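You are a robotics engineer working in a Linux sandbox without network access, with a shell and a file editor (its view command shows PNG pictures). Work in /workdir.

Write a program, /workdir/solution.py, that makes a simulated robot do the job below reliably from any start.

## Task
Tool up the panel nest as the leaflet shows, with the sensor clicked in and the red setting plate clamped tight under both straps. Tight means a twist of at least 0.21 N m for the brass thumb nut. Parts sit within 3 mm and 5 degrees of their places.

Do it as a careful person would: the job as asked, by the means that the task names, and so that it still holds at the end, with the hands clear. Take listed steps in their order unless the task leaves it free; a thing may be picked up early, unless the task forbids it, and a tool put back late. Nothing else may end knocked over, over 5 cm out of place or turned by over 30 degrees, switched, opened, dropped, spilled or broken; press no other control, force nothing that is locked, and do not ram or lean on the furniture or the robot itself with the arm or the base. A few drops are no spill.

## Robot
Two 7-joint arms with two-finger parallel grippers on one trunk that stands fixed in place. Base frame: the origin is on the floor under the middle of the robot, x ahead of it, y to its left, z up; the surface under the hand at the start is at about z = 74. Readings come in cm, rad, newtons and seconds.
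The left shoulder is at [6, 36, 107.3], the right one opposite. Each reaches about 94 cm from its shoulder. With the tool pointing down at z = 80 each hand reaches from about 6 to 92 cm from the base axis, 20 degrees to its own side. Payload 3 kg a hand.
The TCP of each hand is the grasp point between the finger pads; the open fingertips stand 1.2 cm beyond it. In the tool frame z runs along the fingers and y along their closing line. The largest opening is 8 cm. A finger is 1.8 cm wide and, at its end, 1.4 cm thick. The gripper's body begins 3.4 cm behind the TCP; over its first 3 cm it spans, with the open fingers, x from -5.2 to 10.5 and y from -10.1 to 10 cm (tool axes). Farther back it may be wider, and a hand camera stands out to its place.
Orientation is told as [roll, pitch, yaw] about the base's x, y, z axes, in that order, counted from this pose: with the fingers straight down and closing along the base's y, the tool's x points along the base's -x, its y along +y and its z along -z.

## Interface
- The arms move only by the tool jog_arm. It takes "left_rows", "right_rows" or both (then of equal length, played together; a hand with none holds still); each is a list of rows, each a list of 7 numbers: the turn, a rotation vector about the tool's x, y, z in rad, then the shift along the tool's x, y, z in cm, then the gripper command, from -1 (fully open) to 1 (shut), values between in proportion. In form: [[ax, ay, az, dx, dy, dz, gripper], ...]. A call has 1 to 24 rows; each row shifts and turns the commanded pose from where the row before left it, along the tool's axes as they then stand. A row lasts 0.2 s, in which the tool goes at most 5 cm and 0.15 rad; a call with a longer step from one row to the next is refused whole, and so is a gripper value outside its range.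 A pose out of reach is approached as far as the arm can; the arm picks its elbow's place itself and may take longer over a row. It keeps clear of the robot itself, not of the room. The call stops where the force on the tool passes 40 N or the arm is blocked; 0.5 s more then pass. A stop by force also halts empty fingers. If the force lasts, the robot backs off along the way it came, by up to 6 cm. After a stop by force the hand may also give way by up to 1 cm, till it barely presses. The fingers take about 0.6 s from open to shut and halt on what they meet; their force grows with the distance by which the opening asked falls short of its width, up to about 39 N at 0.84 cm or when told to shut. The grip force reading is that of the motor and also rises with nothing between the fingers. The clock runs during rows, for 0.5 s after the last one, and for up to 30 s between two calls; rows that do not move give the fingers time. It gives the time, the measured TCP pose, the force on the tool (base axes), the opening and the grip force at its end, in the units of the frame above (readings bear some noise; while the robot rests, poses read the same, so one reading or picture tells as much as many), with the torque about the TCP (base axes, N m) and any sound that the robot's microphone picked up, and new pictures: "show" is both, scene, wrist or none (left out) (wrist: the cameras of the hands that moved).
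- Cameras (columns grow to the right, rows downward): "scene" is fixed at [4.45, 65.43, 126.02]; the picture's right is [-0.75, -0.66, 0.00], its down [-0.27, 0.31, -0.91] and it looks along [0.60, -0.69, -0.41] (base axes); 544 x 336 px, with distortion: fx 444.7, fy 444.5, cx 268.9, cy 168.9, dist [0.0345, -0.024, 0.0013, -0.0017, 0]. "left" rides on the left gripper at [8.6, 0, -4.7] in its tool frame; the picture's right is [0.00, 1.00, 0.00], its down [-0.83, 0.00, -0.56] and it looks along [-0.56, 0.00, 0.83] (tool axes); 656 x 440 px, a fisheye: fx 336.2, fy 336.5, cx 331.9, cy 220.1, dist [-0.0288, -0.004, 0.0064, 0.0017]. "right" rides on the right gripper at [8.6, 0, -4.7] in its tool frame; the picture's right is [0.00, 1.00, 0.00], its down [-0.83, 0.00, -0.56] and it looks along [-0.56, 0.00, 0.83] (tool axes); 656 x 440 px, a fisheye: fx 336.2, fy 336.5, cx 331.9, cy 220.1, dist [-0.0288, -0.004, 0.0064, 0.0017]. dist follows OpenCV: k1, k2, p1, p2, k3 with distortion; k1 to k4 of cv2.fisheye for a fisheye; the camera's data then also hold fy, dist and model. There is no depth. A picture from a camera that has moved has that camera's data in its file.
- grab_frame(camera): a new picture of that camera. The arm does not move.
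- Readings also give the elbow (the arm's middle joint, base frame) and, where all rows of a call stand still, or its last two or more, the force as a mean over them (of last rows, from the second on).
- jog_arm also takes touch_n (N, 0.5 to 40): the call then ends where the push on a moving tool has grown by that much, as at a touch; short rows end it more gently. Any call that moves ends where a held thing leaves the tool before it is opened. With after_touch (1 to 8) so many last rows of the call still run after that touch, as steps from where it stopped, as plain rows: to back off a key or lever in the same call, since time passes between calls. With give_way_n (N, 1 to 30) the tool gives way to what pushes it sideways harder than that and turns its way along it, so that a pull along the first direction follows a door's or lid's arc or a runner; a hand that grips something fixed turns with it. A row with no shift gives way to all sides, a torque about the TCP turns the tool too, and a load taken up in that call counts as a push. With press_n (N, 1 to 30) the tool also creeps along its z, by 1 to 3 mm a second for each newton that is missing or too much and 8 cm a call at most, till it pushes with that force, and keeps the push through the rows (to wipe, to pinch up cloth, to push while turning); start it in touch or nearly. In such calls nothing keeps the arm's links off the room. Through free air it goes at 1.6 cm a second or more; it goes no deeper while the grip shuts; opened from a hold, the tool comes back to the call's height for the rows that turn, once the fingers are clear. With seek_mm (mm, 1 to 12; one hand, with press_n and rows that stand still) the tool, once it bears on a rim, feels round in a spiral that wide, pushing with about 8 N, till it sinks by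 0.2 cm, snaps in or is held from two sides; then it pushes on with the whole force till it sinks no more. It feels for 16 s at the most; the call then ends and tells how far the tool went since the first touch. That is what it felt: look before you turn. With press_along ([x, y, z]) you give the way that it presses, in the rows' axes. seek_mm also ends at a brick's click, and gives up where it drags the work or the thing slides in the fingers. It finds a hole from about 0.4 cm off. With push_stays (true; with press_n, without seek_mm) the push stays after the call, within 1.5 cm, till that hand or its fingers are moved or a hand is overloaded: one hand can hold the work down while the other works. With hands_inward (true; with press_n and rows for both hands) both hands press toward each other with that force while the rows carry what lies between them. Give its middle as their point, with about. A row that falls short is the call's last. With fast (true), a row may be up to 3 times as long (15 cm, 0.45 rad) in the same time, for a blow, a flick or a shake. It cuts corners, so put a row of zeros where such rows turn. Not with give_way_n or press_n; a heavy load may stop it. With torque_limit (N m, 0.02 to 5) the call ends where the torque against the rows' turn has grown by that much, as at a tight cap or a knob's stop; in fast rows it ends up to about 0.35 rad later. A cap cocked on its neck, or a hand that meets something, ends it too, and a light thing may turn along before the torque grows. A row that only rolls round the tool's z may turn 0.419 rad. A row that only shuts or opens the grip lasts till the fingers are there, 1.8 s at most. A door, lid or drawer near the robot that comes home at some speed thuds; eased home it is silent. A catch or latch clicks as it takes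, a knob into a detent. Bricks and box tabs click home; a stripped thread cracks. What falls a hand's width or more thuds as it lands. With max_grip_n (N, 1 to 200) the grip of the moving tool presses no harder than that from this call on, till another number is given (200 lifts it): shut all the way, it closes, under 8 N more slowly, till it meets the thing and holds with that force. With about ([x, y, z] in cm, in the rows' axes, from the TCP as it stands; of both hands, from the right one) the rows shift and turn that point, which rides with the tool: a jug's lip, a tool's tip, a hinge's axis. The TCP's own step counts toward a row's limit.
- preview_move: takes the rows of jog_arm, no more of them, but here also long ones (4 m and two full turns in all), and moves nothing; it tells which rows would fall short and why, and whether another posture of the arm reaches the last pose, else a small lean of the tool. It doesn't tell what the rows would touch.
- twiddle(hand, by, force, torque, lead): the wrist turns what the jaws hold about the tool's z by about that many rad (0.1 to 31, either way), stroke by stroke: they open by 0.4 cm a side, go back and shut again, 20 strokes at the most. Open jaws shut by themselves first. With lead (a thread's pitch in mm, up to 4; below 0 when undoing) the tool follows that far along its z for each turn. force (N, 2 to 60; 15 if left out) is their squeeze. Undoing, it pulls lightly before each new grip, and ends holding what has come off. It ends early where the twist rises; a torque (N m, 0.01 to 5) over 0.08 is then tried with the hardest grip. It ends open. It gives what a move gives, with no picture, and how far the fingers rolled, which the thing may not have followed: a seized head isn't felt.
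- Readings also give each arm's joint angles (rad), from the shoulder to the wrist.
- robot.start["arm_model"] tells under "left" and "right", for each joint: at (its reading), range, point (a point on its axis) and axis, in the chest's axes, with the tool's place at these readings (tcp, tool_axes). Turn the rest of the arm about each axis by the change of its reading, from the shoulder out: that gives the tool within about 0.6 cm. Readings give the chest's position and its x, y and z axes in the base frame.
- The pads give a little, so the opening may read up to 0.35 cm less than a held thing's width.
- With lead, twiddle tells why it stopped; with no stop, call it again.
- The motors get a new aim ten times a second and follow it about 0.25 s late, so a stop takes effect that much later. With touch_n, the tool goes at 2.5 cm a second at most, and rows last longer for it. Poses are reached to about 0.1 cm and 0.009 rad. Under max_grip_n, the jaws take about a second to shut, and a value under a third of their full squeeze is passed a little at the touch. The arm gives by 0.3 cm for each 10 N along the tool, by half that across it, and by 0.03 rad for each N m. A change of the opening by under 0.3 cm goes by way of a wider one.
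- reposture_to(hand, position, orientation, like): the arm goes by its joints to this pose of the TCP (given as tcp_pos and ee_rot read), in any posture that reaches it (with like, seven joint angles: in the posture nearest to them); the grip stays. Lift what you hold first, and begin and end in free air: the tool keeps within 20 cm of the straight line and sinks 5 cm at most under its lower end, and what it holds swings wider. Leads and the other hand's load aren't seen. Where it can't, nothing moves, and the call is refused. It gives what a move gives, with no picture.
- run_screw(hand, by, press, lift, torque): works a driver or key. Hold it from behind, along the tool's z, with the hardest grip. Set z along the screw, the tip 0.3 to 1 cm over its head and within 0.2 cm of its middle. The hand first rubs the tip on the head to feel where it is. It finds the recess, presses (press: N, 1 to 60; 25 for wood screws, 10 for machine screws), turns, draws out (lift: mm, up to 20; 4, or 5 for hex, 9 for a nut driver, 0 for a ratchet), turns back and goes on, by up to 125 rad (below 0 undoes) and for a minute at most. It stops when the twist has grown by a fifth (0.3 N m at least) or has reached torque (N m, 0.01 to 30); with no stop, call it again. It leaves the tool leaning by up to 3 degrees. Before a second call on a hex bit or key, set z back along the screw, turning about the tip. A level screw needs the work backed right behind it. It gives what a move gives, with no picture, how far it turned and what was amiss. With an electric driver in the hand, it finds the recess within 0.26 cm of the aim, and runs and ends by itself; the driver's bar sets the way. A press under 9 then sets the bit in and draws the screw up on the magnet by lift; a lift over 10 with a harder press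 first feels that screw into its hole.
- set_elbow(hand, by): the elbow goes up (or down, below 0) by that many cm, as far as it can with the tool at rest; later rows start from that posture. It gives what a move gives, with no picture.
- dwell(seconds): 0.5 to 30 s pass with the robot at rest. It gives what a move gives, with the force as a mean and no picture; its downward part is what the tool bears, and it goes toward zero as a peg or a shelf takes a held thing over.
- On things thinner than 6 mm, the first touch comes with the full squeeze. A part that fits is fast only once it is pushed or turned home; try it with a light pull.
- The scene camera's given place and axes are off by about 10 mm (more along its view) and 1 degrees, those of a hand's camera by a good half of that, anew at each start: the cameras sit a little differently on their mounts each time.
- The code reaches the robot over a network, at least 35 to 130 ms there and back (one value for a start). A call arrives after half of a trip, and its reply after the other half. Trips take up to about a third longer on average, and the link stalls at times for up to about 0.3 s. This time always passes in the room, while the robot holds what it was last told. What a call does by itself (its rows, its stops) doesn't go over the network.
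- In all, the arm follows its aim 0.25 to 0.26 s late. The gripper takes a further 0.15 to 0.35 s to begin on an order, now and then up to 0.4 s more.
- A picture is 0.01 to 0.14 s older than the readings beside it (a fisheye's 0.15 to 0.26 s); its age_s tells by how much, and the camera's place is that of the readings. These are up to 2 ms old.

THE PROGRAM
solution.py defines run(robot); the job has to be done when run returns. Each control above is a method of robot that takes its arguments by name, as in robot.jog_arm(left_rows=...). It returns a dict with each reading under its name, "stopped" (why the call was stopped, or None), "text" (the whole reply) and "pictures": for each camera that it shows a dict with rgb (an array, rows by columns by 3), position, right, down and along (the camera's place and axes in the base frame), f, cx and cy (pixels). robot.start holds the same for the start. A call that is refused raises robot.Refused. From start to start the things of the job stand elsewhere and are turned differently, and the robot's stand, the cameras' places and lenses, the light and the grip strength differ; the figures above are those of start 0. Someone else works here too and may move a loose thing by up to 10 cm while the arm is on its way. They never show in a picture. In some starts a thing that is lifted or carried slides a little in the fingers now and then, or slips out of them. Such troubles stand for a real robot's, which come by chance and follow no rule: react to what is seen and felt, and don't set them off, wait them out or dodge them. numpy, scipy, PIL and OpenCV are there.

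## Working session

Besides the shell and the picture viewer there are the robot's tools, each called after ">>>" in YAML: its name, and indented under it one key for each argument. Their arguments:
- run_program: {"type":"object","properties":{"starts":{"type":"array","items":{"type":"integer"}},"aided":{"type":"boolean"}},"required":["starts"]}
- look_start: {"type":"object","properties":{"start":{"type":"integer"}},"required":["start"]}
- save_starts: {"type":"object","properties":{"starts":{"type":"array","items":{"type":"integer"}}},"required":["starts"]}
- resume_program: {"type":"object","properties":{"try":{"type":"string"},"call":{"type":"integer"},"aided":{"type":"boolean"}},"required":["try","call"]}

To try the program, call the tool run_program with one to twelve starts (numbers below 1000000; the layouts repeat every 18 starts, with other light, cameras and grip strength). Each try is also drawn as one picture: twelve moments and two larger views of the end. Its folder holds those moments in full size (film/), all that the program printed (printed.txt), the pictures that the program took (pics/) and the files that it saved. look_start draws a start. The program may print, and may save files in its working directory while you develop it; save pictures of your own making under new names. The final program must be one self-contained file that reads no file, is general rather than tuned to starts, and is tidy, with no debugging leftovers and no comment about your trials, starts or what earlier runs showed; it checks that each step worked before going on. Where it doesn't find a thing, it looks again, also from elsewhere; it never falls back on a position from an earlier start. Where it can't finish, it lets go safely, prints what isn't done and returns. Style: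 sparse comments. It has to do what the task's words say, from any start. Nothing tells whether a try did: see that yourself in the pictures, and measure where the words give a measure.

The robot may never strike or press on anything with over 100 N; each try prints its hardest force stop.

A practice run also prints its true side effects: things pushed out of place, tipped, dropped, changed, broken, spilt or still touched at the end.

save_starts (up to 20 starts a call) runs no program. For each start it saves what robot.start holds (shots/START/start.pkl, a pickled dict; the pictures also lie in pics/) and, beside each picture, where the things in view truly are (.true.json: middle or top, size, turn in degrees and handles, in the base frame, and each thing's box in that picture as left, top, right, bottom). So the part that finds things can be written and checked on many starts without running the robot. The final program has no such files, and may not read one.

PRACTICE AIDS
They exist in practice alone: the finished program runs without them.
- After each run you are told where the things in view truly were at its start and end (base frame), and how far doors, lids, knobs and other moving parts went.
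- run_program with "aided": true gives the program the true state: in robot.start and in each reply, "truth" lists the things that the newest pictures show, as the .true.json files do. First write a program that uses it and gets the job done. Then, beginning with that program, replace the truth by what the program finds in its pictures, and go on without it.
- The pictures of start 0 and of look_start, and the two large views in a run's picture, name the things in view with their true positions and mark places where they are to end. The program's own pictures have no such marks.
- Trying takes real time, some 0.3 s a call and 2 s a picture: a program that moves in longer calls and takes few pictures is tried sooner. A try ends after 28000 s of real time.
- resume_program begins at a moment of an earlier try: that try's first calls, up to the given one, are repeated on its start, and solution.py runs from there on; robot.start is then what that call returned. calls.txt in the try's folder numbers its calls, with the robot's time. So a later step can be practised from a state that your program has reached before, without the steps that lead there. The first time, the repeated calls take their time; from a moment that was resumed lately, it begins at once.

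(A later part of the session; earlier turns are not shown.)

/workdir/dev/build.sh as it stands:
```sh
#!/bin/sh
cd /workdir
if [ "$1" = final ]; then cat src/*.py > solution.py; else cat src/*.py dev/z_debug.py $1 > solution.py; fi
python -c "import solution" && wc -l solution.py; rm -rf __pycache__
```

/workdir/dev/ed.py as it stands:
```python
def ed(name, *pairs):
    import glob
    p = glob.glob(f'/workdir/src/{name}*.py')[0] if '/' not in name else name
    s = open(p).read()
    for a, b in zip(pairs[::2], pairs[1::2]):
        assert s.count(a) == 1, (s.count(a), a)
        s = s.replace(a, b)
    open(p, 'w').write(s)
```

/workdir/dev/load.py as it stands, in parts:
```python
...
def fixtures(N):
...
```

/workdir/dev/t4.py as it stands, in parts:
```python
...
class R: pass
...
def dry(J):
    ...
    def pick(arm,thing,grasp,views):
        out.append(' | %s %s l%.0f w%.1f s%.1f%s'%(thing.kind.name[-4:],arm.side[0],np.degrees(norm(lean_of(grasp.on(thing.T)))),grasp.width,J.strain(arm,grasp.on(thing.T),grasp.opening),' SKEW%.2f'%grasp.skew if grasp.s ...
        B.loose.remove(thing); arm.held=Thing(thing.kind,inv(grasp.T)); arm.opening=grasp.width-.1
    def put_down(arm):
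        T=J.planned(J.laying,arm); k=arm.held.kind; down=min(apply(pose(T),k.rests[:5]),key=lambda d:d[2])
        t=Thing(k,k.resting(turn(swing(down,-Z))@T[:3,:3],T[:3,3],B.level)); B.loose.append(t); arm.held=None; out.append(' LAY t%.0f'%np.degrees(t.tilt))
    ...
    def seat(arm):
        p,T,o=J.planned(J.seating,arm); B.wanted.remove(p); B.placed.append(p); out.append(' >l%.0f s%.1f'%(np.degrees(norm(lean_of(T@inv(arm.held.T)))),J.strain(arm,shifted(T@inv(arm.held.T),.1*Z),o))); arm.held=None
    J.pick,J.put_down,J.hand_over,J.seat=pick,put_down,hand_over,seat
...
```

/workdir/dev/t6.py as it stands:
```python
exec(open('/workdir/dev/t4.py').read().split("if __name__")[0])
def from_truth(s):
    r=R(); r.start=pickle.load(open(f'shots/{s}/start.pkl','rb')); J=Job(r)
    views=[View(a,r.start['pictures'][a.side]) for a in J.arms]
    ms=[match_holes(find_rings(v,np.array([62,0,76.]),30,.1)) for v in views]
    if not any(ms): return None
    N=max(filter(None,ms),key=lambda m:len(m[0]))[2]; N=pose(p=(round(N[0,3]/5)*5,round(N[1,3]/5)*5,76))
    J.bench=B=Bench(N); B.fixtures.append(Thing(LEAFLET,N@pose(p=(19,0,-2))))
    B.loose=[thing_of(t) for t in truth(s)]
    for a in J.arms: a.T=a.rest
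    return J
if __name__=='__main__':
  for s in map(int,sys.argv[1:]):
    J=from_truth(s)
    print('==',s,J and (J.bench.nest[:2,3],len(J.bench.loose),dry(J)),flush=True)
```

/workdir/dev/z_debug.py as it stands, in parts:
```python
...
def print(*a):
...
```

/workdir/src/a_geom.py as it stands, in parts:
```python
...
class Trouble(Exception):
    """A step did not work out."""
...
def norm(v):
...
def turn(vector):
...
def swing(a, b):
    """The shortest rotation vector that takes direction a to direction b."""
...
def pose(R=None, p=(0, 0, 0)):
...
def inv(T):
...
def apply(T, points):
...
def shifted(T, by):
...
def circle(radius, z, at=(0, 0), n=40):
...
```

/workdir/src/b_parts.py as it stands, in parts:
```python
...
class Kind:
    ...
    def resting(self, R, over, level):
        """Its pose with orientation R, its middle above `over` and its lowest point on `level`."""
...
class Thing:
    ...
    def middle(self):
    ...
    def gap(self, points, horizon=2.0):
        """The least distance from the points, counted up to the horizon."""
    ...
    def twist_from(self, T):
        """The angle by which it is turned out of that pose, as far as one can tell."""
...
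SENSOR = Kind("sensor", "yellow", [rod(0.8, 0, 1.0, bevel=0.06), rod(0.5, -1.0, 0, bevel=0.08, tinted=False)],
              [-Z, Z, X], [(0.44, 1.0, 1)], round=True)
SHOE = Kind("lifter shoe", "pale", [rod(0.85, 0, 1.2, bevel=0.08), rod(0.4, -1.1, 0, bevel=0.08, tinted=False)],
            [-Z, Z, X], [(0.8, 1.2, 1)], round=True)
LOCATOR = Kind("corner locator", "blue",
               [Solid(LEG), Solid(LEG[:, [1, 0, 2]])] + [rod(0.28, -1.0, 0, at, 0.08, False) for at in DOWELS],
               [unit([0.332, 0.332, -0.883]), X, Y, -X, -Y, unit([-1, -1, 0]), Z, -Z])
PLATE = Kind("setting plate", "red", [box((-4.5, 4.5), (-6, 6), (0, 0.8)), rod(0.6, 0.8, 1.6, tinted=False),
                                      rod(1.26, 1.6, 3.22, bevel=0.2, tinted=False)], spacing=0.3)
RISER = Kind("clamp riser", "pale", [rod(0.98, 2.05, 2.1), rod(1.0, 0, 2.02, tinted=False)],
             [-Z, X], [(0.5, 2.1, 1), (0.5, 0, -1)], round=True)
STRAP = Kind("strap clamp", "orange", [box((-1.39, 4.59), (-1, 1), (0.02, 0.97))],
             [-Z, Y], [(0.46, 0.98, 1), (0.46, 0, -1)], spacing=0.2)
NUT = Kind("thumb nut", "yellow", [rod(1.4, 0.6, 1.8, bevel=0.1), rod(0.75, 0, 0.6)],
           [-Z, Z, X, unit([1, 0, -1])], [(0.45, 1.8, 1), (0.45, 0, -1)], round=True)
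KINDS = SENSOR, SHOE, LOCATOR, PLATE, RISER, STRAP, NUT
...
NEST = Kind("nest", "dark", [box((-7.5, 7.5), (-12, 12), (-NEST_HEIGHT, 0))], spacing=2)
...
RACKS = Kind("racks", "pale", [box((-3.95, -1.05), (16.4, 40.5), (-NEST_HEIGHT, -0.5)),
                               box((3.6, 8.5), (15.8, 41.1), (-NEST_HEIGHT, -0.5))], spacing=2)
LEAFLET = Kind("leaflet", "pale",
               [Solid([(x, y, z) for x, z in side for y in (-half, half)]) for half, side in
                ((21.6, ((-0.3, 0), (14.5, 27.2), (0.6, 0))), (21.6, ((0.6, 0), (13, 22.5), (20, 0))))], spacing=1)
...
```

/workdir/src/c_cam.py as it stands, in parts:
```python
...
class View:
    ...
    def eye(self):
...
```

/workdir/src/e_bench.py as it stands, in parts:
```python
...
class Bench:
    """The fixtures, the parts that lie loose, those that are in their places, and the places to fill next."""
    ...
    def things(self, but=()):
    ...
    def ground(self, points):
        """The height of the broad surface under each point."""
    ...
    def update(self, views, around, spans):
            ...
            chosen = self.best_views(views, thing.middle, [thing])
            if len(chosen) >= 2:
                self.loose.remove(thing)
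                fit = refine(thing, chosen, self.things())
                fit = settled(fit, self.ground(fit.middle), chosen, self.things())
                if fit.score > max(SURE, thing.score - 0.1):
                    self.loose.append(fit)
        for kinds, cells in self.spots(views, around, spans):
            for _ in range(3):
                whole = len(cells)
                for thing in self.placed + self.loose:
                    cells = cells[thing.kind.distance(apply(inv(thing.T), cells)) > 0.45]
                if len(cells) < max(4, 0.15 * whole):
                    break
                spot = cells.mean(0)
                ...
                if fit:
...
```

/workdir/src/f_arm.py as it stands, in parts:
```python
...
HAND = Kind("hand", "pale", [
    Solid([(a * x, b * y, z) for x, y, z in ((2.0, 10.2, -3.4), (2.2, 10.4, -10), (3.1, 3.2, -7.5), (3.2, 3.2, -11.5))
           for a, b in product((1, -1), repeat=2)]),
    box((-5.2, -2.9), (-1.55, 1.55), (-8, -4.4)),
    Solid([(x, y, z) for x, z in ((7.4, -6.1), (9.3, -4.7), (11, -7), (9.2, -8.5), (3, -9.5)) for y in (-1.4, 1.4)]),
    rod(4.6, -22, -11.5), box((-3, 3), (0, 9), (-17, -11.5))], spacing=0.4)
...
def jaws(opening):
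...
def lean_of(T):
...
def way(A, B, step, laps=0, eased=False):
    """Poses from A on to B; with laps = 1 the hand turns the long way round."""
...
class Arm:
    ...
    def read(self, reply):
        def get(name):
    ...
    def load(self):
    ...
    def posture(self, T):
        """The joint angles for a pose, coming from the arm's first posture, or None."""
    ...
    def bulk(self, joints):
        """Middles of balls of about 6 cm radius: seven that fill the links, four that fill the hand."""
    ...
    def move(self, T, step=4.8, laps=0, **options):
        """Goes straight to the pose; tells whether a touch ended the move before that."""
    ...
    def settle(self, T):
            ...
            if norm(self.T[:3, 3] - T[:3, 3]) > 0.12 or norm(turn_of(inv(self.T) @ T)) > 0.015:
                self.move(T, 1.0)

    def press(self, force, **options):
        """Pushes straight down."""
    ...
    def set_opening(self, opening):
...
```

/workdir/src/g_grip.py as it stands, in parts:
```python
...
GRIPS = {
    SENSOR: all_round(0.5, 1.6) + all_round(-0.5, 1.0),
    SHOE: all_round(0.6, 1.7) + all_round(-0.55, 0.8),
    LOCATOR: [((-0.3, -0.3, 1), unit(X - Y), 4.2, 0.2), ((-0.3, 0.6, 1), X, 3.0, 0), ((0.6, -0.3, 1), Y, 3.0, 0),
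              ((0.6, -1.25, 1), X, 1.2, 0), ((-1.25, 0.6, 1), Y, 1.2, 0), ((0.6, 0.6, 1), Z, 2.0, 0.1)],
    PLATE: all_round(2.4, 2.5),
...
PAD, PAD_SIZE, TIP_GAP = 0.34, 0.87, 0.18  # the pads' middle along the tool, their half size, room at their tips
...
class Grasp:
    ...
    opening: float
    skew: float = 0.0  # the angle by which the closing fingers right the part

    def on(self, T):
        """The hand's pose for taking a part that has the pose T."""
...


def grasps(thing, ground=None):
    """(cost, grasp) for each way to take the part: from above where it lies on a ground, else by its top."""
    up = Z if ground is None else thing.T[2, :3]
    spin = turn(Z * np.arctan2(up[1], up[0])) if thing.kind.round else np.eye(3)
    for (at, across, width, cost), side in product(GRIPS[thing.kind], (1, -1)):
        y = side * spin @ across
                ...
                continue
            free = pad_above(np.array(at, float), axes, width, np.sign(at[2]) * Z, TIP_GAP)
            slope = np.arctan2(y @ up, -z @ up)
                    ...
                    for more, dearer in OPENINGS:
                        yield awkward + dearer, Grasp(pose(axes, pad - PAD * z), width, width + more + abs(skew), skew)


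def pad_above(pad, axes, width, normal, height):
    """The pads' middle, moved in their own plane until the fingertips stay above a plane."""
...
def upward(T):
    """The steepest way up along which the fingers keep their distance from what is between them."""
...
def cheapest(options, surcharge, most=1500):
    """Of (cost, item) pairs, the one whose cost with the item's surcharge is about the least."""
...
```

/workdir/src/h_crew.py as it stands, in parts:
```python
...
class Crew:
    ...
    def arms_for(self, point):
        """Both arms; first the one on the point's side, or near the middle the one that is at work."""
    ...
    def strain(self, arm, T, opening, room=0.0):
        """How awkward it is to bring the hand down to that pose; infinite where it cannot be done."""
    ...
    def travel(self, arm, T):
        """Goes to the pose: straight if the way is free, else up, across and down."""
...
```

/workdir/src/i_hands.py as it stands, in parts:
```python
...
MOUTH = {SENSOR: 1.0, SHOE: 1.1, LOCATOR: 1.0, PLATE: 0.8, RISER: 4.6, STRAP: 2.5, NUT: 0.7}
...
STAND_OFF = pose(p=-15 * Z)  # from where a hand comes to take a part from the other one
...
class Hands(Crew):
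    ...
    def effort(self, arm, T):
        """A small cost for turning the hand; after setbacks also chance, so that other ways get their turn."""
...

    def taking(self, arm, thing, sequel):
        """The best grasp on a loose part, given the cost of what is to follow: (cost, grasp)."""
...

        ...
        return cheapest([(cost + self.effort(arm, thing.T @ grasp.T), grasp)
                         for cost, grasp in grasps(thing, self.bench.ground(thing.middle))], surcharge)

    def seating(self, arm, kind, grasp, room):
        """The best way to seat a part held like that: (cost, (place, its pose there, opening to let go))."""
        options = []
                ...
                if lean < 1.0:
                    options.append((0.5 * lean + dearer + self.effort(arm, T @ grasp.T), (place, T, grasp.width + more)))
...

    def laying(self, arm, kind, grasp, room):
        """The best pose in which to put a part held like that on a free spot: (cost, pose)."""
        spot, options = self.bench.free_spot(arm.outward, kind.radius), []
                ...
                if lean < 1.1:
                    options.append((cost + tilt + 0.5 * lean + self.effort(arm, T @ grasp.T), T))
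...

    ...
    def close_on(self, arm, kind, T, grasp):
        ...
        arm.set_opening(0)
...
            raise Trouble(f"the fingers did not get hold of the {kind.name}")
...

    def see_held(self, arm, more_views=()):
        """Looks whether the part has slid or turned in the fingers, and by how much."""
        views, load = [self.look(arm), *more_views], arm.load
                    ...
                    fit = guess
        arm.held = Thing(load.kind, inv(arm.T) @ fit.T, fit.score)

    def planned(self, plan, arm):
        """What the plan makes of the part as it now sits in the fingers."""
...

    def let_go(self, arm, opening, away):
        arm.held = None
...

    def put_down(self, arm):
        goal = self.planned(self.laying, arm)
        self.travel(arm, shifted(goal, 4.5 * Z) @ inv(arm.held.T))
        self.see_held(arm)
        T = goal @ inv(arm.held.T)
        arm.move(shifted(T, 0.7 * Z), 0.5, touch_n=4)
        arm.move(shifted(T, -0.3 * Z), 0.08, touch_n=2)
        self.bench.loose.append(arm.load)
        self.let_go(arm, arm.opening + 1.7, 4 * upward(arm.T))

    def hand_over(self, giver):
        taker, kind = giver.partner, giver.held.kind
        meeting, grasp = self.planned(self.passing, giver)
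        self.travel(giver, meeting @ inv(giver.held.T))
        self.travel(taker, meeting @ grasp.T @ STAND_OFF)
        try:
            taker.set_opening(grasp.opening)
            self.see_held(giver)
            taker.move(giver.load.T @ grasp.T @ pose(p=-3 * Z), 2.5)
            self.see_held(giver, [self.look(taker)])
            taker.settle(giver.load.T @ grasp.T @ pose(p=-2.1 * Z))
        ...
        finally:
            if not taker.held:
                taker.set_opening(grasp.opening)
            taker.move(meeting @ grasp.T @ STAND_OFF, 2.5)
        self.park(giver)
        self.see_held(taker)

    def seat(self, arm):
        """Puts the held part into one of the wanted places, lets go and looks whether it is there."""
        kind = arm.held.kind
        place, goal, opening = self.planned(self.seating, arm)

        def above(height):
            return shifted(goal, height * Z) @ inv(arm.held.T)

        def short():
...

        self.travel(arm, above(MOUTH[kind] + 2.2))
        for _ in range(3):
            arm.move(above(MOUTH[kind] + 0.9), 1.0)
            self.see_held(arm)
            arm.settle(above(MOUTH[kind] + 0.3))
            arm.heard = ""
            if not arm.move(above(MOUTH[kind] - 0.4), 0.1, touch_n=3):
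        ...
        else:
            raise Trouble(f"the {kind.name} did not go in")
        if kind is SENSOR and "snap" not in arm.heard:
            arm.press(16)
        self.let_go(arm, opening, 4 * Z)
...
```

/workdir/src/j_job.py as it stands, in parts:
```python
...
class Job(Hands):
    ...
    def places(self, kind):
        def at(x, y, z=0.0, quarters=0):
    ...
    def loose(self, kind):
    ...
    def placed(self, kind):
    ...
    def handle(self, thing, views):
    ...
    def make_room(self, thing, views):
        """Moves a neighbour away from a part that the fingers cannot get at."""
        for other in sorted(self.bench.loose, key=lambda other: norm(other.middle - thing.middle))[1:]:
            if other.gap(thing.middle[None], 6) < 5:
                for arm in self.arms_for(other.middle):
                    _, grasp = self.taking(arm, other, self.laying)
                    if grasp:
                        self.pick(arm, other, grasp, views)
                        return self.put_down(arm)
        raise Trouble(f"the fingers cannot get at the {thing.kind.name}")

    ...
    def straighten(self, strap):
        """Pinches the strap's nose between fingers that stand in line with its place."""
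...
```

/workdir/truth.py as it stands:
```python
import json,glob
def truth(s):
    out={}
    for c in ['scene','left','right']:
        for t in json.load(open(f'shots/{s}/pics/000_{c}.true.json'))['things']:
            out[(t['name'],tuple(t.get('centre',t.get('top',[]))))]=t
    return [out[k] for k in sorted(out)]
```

```bash
cd /workdir && cat > /tmp/e.py <<'EOF'
import sys; sys.path.insert(0,'dev')
from ed import ed
ed('f_','''                self.move(T, 1.0)

    def press''','''                if self.move(T, 0.4, touch_n=5):
                    raise Trouble(f"the {self.side} hand touched something")

    def press''')
ed('g_','''    skew: float = 0.0  # the angle by which the closing fingers right the part
''','''    skew: float = 0.0  # the angle by which the closing fingers right the part
    rough: bool = False
''','''def grasps(thing, ground=None):''','''def pinches(thing):
    """Grips across a part from any side, whatever its shape: only good for moving it out of a tight spot."""
    for across in circle(1, 0, n=36)[:18] @ thing.T[:3, :3]:
        reach = (thing.kind.corners - thing.kind.middle) @ across
        if np.ptp(reach) < 6.8:
            yield thing.kind.middle + across * (reach.min() + reach.max()) / 2, across, round(np.ptp(reach), 1), 0.0


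def grasps(thing, ground=None, rough=False):''','if thing.kind.round else np.eye(3)','if thing.kind.round and not rough else np.eye(3)',
'product(GRIPS[thing.kind], (1, -1))','product(pinches(thing) if rough else GRIPS[thing.kind], (1, -1))',
'free = pad_above(np.array(at, float), axes','free = at if rough else pad_above(np.array(at, float), axes',
'''                        yield awkward + dearer, Grasp(pose(axes, pad - PAD * z), width, width + more + abs(skew), skew)''',
'''                        opening = width + more + abs(skew)
                        yield awkward + dearer, Grasp(pose(axes, pad - PAD * z), width, opening, skew, rough)''')
ed('i_','def taking(self, arm, thing, sequel):','def taking(self, arm, thing, sequel, rough=False):','self.bench.ground(thing.middle))], surcharge)','self.bench.ground(thing.middle), rough)], surcharge)',
'''        if not grasp.width - 0.4 < arm.opening < grasp.width + 0.2 + 2 * abs(grasp.skew):''','''        if not (0.5 if grasp.rough else grasp.width - 0.4) < arm.opening < grasp.width + 0.2 + 2 * abs(grasp.skew):''',
'''"""Looks whether the part has slid or turned in the fingers, and by how much."""''','''"""Looks how the part sits in the fingers; tells whether it has slid or turned by much."""''',
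'''inv(arm.T) @ fit.T, fit.score)
''','''inv(arm.T) @ fit.T, fit.score)
        return norm(fit.middle - load.middle) + 8 * fit.twist_from(load.T) > 0.3
''',
'''    def let_go(self''','''    def bring(self, arm, plan, height):
        """Carries the part to that height over its planned pose, with a new plan whenever it shifts on the way."""
        for _ in range(4):
            choice = self.planned(plan, arm)
            self.travel(arm, shifted(choice[0], height * Z) @ inv(arm.held.T))
            if not self.see_held(arm):
                return choice
        raise Trouble(f"the {arm.held.kind.name} keeps shifting in the fingers")

    def let_go(self''',
'(cost, (place, its pose there, opening to let go))','(cost, (its pose there, place, opening to let go))',
'''                    options.append((0.5 * lean + dearer + self.effort(arm, T @ grasp.T), (place, T, grasp.width + more)))
        return cheapest(options, lambda way: self.strain(arm, shifted(way[1] @ grasp.T, 0.1 * Z), way[2], room))''',
'''                    cost = 0.5 * lean + dearer + self.effort(arm, T @ grasp.T)
                    options.append((cost, (T, place, grasp.width + more)))
        return cheapest(options, lambda seat: self.strain(arm, shifted(seat[0] @ grasp.T, 0.1 * Z), seat[2], room))''',
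'on a free spot: (cost, pose)','on a free spot: (cost, (pose, opening to let go))',
'''self.effort(arm, T @ grasp.T), T))
        return cheapest(options, lambda T: self.strain(arm, T @ grasp.T, grasp.width + 1.6, room))''','''self.effort(arm, T @ grasp.T), (T, grasp.width + 1.6)))
        return cheapest(options, lambda landing: self.strain(arm, landing[0] @ grasp.T, landing[1], room))''',
'''        goal = self.planned(self.laying, arm)
        self.travel(arm, shifted(goal, 4.5 * Z) @ inv(arm.held.T))
        self.see_held(arm)
''','''        goal, opening = self.bring(arm, self.laying, 4.5)
''','self.let_go(arm, arm.opening + 1.7, 4 * upward(arm.T))','self.let_go(arm, opening, 4 * upward(arm.T))',
'''        arm.move(shifted(T, 0.7 * Z), 0.5, touch_n=4)
        arm.move(shifted(T, -0.3 * Z), 0.08, touch_n=2)
''','''        if not arm.move(shifted(T, 0.8 * Z), 0.3, touch_n=4):
            arm.move(shifted(T, -0.3 * Z), 0.08, touch_n=2)
''',
'''        meeting, grasp = self.planned(self.passing, giver)
        self.travel(giver, meeting @ inv(giver.held.T))
''','''        meeting, grasp = self.bring(giver, self.passing, 0)
''','''            self.see_held(giver)
            taker.move(giver.load.T @ grasp.T @ pose(p=-3 * Z), 2.5)
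''','''            taker.move(giver.load.T @ grasp.T @ pose(p=-3.5 * Z), 2.5)
''','''            if not taker.held:
                taker.set_opening(grasp.opening)
            taker.move(meeting @ grasp.T @ STAND_OFF, 2.5)
''','''            if not taker.held:
                taker.set_opening(grasp.opening)
            taker.move(meeting @ grasp.T @ STAND_OFF, 2.5)
''',
'''        kind = arm.held.kind
        place, goal, opening = self.planned(self.seating, arm)

''','''        kind = arm.held.kind

''','''        self.travel(arm, above(MOUTH[kind] + 2.2))
        for _ in range(3):
            arm.move(above(MOUTH[kind] + 0.9), 1.0)
            self.see_held(arm)
            arm.settle(above(MOUTH[kind] + 0.3))
''','''        for _ in range(3):
            goal, place, opening = self.bring(arm, self.seating, MOUTH[kind] + 1.4)
            arm.settle(above(MOUTH[kind] + 0.5))
''','''                break
        else:
            raise Trouble(f"the {kind.name} did not go in")''','''                break
            arm.move(shifted(arm.T, (MOUTH[kind] + 1.4 - short()) * Z), 1.0)
        else:
            raise Trouble(f"the {kind.name} did not go in")''')
ed('j_','''        """Moves a neighbour away from a part that the fingers cannot get at."""
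        for other in sorted(self.bench.loose, key=lambda other: norm(other.middle - thing.middle))[1:]:
            if other.gap(thing.middle[None], 6) < 5:
                for arm in self.arms_for(other.middle):
                    _, grasp = self.taking(arm, other, self.laying)
                    if grasp:
                        self.pick(arm, other, grasp, views)
                        return self.put_down(arm)
''','''        """Moves a part that the fingers cannot get at properly, or else a neighbour of it, to a free spot."""
        near = [other for other in self.bench.loose if other.gap(thing.middle[None], 6) < 5]
        near.sort(key=lambda other: norm(other.middle - thing.middle))
        for other, rough, arm in product(near, (False, True), self.arms_for(thing.middle)):
            _, grasp = self.taking(arm, other, self.laying, rough)
            if grasp:
                self.pick(arm, other, grasp, views)
                return self.put_down(arm)
''')
ed('dev/t4.py','T=J.planned(J.laying,arm)','T,_=J.planned(J.laying,arm)','p,T,o=J.planned','T,p,o=J.planned',"if grasp.skew else ''))","if grasp.skew else ' ROUGH'*grasp.rough))")
EOF
python /tmp/e.py; cat > dev/t7.py <<'EOF'
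# random hard placements: can the planner get the part seated?
exec(open('/workdir/dev/t6.py').read().split("\nif __name__=='__main__':\n  for s in map(int,sys.argv[1:]):\n    J=from_truth")[0])
rng=np.random.default_rng(int(sys.argv[1])); fails=0
for it in range(int(sys.argv[2])):
    s=int(rng.integers(18)); r=R(); r.start=pickle.load(open(f'shots/{s}/start.pkl','rb')); J=Job(r)
    N=pose(p=(rng.choice([60,65,70]),rng.choice([-15,-10,0,10]),76)); J.bench=B=Bench(N)
    L=Thing(LEAFLET,N@pose(turn(Z*rng.uniform(-.08,.08)),(rng.uniform(18.5,23),rng.uniform(-12,12),-2))); B.fixtures.append(L)
    for a in J.arms: a.T=a.rest
    kind=[SENSOR,SHOE,LOCATOR,RISER,STRAP,NUT][rng.integers(6)]
    for k in KINDS[:KINDS.index(kind)]: B.placed+=J.places(k)
    B.wanted=J.places(kind); rng.shuffle(B.wanted); B.placed+=B.wanted[1:]; B.wanted=B.wanted[:1]
    while True:
        down=kind.rests[rng.integers(len(kind.rests))]; p=apply(N,[rng.uniform(-12,30),rng.uniform(-40,45),0])
        t=Thing(kind,kind.resting(turn(Z*rng.uniform(0,7))@turn(swing(down,-Z)),p,B.ground(p)))
        pts=apply(t.T,kind.skin)
        near=min((o.gap(pts+.1*Z,4),o.kind.name) for o in B.things() if not (B.ground(p)>75 and o.kind in (NEST,RACKS,PLATE)))
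        if B.gap(pts+.1*Z)>0.05 and near[0]<2.5 and p[0]<97: break
    out=[]; t0=time.time()
    def pick(arm,thing,grasp,views):
        out.append('R' if grasp.rough else 'p'); B.loose.remove(thing); arm.held=Thing(kind,inv(grasp.T)); arm.opening=grasp.width-.1
    def put_down(arm):
        T,_=J.planned(J.laying,arm); d=min(apply(pose(T),kind.rests if not kind.round else [turn(Z*a)@q for q in kind.rests for a in np.arange(0,6.3,.1)]),key=lambda d:d[2])
        u=Thing(kind,kind.resting(turn(swing(d,-Z))@T[:3,:3],T[:3,3],B.level))
        if kind in (RISER,STRAP) and T[2,2]<-.8: u=Thing(kind,kind.resting(np.eye(3),T[:3,3],B.level))
        B.loose.append(u); arm.held=None; out.append('L%.0f'%np.degrees(u.tilt))
    def hand_over(arm):
        T,g=J.planned(J.passing,arm); arm.partner.held=Thing(kind,inv(g.T)); arm.partner.opening=g.width-.1; arm.held=None; out.append('H')
    def seat(arm): J.planned(J.seating,arm); arm.held=None; out.append('S')
    J.pick,J.put_down,J.hand_over,J.seat=pick,put_down,hand_over,seat; B.loose=[t]
    try:
        for _ in range(4):
            if B.loose: J.handle(B.loose[0],[])
    except Trouble as e: out.append(str(e)[:22])
    if out[-1]!='S' or len(out)>5: print(kind.name,'t%.0f'%np.degrees(t.tilt),t.middle.round(1),'rel',(t.middle-N[:3,3]).round(1),'%.1f %s'%near,apply(inv(L.T),t.middle).round(0) if near[1]=='leaflet' else '',*out,'%.0fs'%(time.time()-t0),flush=True)
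EOF
export OMP_NUM_THREADS=1 OPENBLAS_NUM_THREADS=1; timeout 570 python dev/t7.py 1 45 > /tmp/o1 2>&1 & timeout 570 python dev/t7.py 2 45 >/tmp/o2 2>&1; wait; cat /tmp/o1 /tmp/o2
```

```text
strap clamp t90 [80.1 31.2 75. ] rel [15.1 21.2 -1. ] 1.0 leaflet [-4. 12.  1.] R L90 p L0 p S 8s
clamp riser t90 [96.4 17.  75. ] rel [26.4 17.  -1. ] 0.5 leaflet [ 6. 22.  1.] the fingers cannot get 3s
thumb nut t45 [ 86.8 -25.8  75.1] rel [ 21.8 -15.8  -0.9] 0.4 leaflet [ -2. -14.   1.] the fingers cannot get 5s
corner locator t90 [93.7 24.8 75.9] rel [23.7 14.8 -0.1] 0.3 leaflet [ 2. 24.  2.] the fingers cannot get 5s
corner locator t90 [87.1 -0.2 75.5] rel [17.1 -0.2 -0.5] 0.5 leaflet [-2. -7.  1.] the fingers cannot get 4s
corner locator t90 [ 78.7 -31.2  75. ] rel [ 18.7 -16.2  -1. ] 1.2 leaflet [ -0. -25.   1.] p L90 p L28 p S 11s
corner locator t90 [81.4 -2.5 75.9] rel [16.4 -2.5 -0.1] 2.3 leaflet [-4.  7.  2.] p L90 p L0 p S 26s
corner locator t90 [ 79.9 -24.1  75.9] rel [ 9.9 -9.1 -0.1] 1.3 nest  p L90 p L0 p S 25s
lifter shoe t180 [91.6 -5.  74.6] rel [21.6 -5.  -1.4] 0.3 leaflet [-1.  4.  1.] the fingers cannot get 9s
```

```bash
cd /workdir && python - <<'EOF'
s=open('dev/t7.py').read()
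s=s.replace("    out=[]; t0=time.time()\n","""    if not (near[1]=='leaflet' and near[0]<.55): continue
    rows=[]
    for rough in (0,1):
      for cost,g in grasps(t,74,rough):
        T=g.on(t.T); tips=apply(T,jaws(round(g.opening,1)).skin); a=min(L.gap(tips,1),t.gap(tips,1))
        if a<-.3: continue
        b=min((o.gap(apply(T,HAND.skin),2),o.kind.name) for o in B.things()); rows.append((min(a-.06,b[0]-.3),cost,g,a,b,T))
    rows.sort(key=lambda r:-r[0]); print(kind.name,t.middle,len(rows),sum(r[0]>0 for r in rows),sum(min(J.strain(arm,r[5],r[2].opening) for arm in J.arms)<9 for r in rows if r[0]>0))
    for m,cost,g,a,b,T in rows[:2]:
        js=[arm.posture(T) for arm in J.arms]
        print('  m%.2f c%.2f r%d w%.1f lean%.0f'%(m,cost,g.rough,g.width,np.degrees(norm(lean_of(T)))),'%.2f'%a,'%.2f %s'%b,[j is not None and '%.1f'%B.gap(arm.bulk(j)[:7],horizon=9) for arm,j in zip(J.arms,js)])
    continue
""")
open('/tmp/t7b.py','w').write(s)
EOF
export OMP_NUM_THREADS=1 OPENBLAS_NUM_THREADS=1; timeout 570 python /tmp/t7b.py 1 45 > /tmp/o1 2>&1 & timeout 570 python /tmp/t7b.py 2 45 >/tmp/o2 2>&1; wait; cat /tmp/o1 /tmp/o2
```

```text
clamp riser [96.443 16.976 75.   ] 65 0 0
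  m-0.03 c2.29 r0 w2.0 lean54 0.03 0.55 leaflet [False, False]
  m-0.03 c2.29 r0 w2.0 lean54 0.03 2.00 clamp riser [False, False]
sensor [84.336  0.52  74.8  ] 204 17 14
  m0.25 c1.10 r1 w2.1 lean45 0.31 2.00 nest ['7.7', '7.7']
  m0.22 c1.50 r1 w2.1 lean45 0.28 2.00 nest ['7.7', '7.7']
clamp riser [ 82.543 -14.471  75.   ] 523 104 35
  m0.52 c0.89 r1 w2.2 lean56 0.58 2.00 clamp riser [False, '9.0']
  m0.51 c0.89 r1 w2.2 lean56 0.57 1.52 leaflet [False, '9.0']
thumb nut [ 86.781 -25.758  75.061] 612 81 33
  m0.29 c0.51 r1 w2.7 lean46 0.35 1.00 leaflet [False, False]
  m0.18 c0.64 r1 w2.7 lean49 0.24 1.98 leaflet [False, '9.0']
sensor [91.647 24.606 74.8  ] 256 21 11
  m0.43 c1.10 r1 w2.2 lean45 0.49 2.00 nest ['8.8', False]
  m0.31 c0.94 r1 w2.2 lean56 0.37 0.87 racks ['5.8', False]
corner locator [93.668 24.777 75.93 ] 1063 244 0
  m0.57 c0.77 r1 w3.2 lean57 0.63 1.78 leaflet [False, False]
  m0.57 c0.93 r1 w3.2 lean57 0.63 1.78 leaflet [False, False]
corner locator [87.073 -0.233 75.457] 666 118 6
  m0.75 c0.79 r1 w4.5 lean15 0.81 1.38 leaflet [False, False]
  m0.73 c0.98 r1 w4.5 lean25 0.79 1.33 corner locator [False, False]
corner locator [ 83.945 -47.782  75.457] 1544 591 420
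  m0.87 c0.95 r1 w4.2 lean50 0.93 2.00 corner locator [False, '9.0']
  m0.87 c0.95 r1 w4.2 lean50 0.93 2.00 corner locator [False, '9.0']
lifter shoe [91.569 -4.957 74.6  ] 629 143 0
  m0.54 c0.99 r1 w1.7 lean56 0.60 1.61 nest [False, False]
  m0.54 c0.99 r1 w1.7 lean56 0.60 2.00 lifter shoe [False, False]
```

```bash
cd /workdir && cat > /tmp/e.py <<'EOF'
import sys; sys.path.insert(0,'dev')
from ed import ed
ed('g_','surcharge, most=1500)','surcharge)','option[0])[:most]:','option[0]):')
EOF
python /tmp/e.py; cat > dev/chaos.py <<'EOF'

# development only: drops parts on purpose to exercise the recovery
_jog, _drops = Arm.jog, {}
def _chaos_jog(self, rows, **options):
    global _dice
    if '_dice' not in globals(): _dice = np.random.default_rng(int(self.robot.start['pictures']['left']['rgb'].sum()))
    if self.held and not self.partner.held and not options and len(rows) >= 4 and np.abs(rows).max() > 0.3 \
            and _drops.get(self.held.kind, 0) < 1 + (self.held.kind in (SHOE, RISER)) and _dice.random() < 0.013 * len(rows):
        _drops[self.held.kind] = _drops.get(self.held.kind, 0) + 1
        k = _dice.integers(len(rows)); g = 1 - (self.opening + 0.8) / 4; print('CHAOS', self.held.kind.name)
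        self.robot.jog_arm(**{self.side + '_rows': [[*map(float, r), 1.0 if i < k else g] for i, r in enumerate(rows)]})
        self.robot.jog_arm(**{self.side + '_rows': [[0.0] * 6 + [g]] * 3})
        rows = np.zeros((8, 6))
    return _jog(self, rows, **options)
Arm.jog = _chaos_jog
_seat, _turned = Job.let_go, []
def _crooked(self, arm, opening, away):
    if arm.held and arm.held.kind is STRAP and not _turned and arm.load.T[2, 3] > 77.5:
        _turned.append(1)
    elif _turned == [1] and self.placed(NUT) and self.tight and not arm.held:
        _turned.append(2); _seat(self, arm, opening, away); print('CHAOS strap')
        s = [t for t in self.placed(STRAP) if norm(t.middle - self.tight[0].middle) > 5][0]
        return self.straighten(Thing(STRAP, s.T @ pose(turn(Z * 0.16))))
    return _seat(self, arm, opening, away)
Job.let_go = _crooked
EOF
dev/build.sh dev/chaos.py
```

```text
1804 solution.py
```

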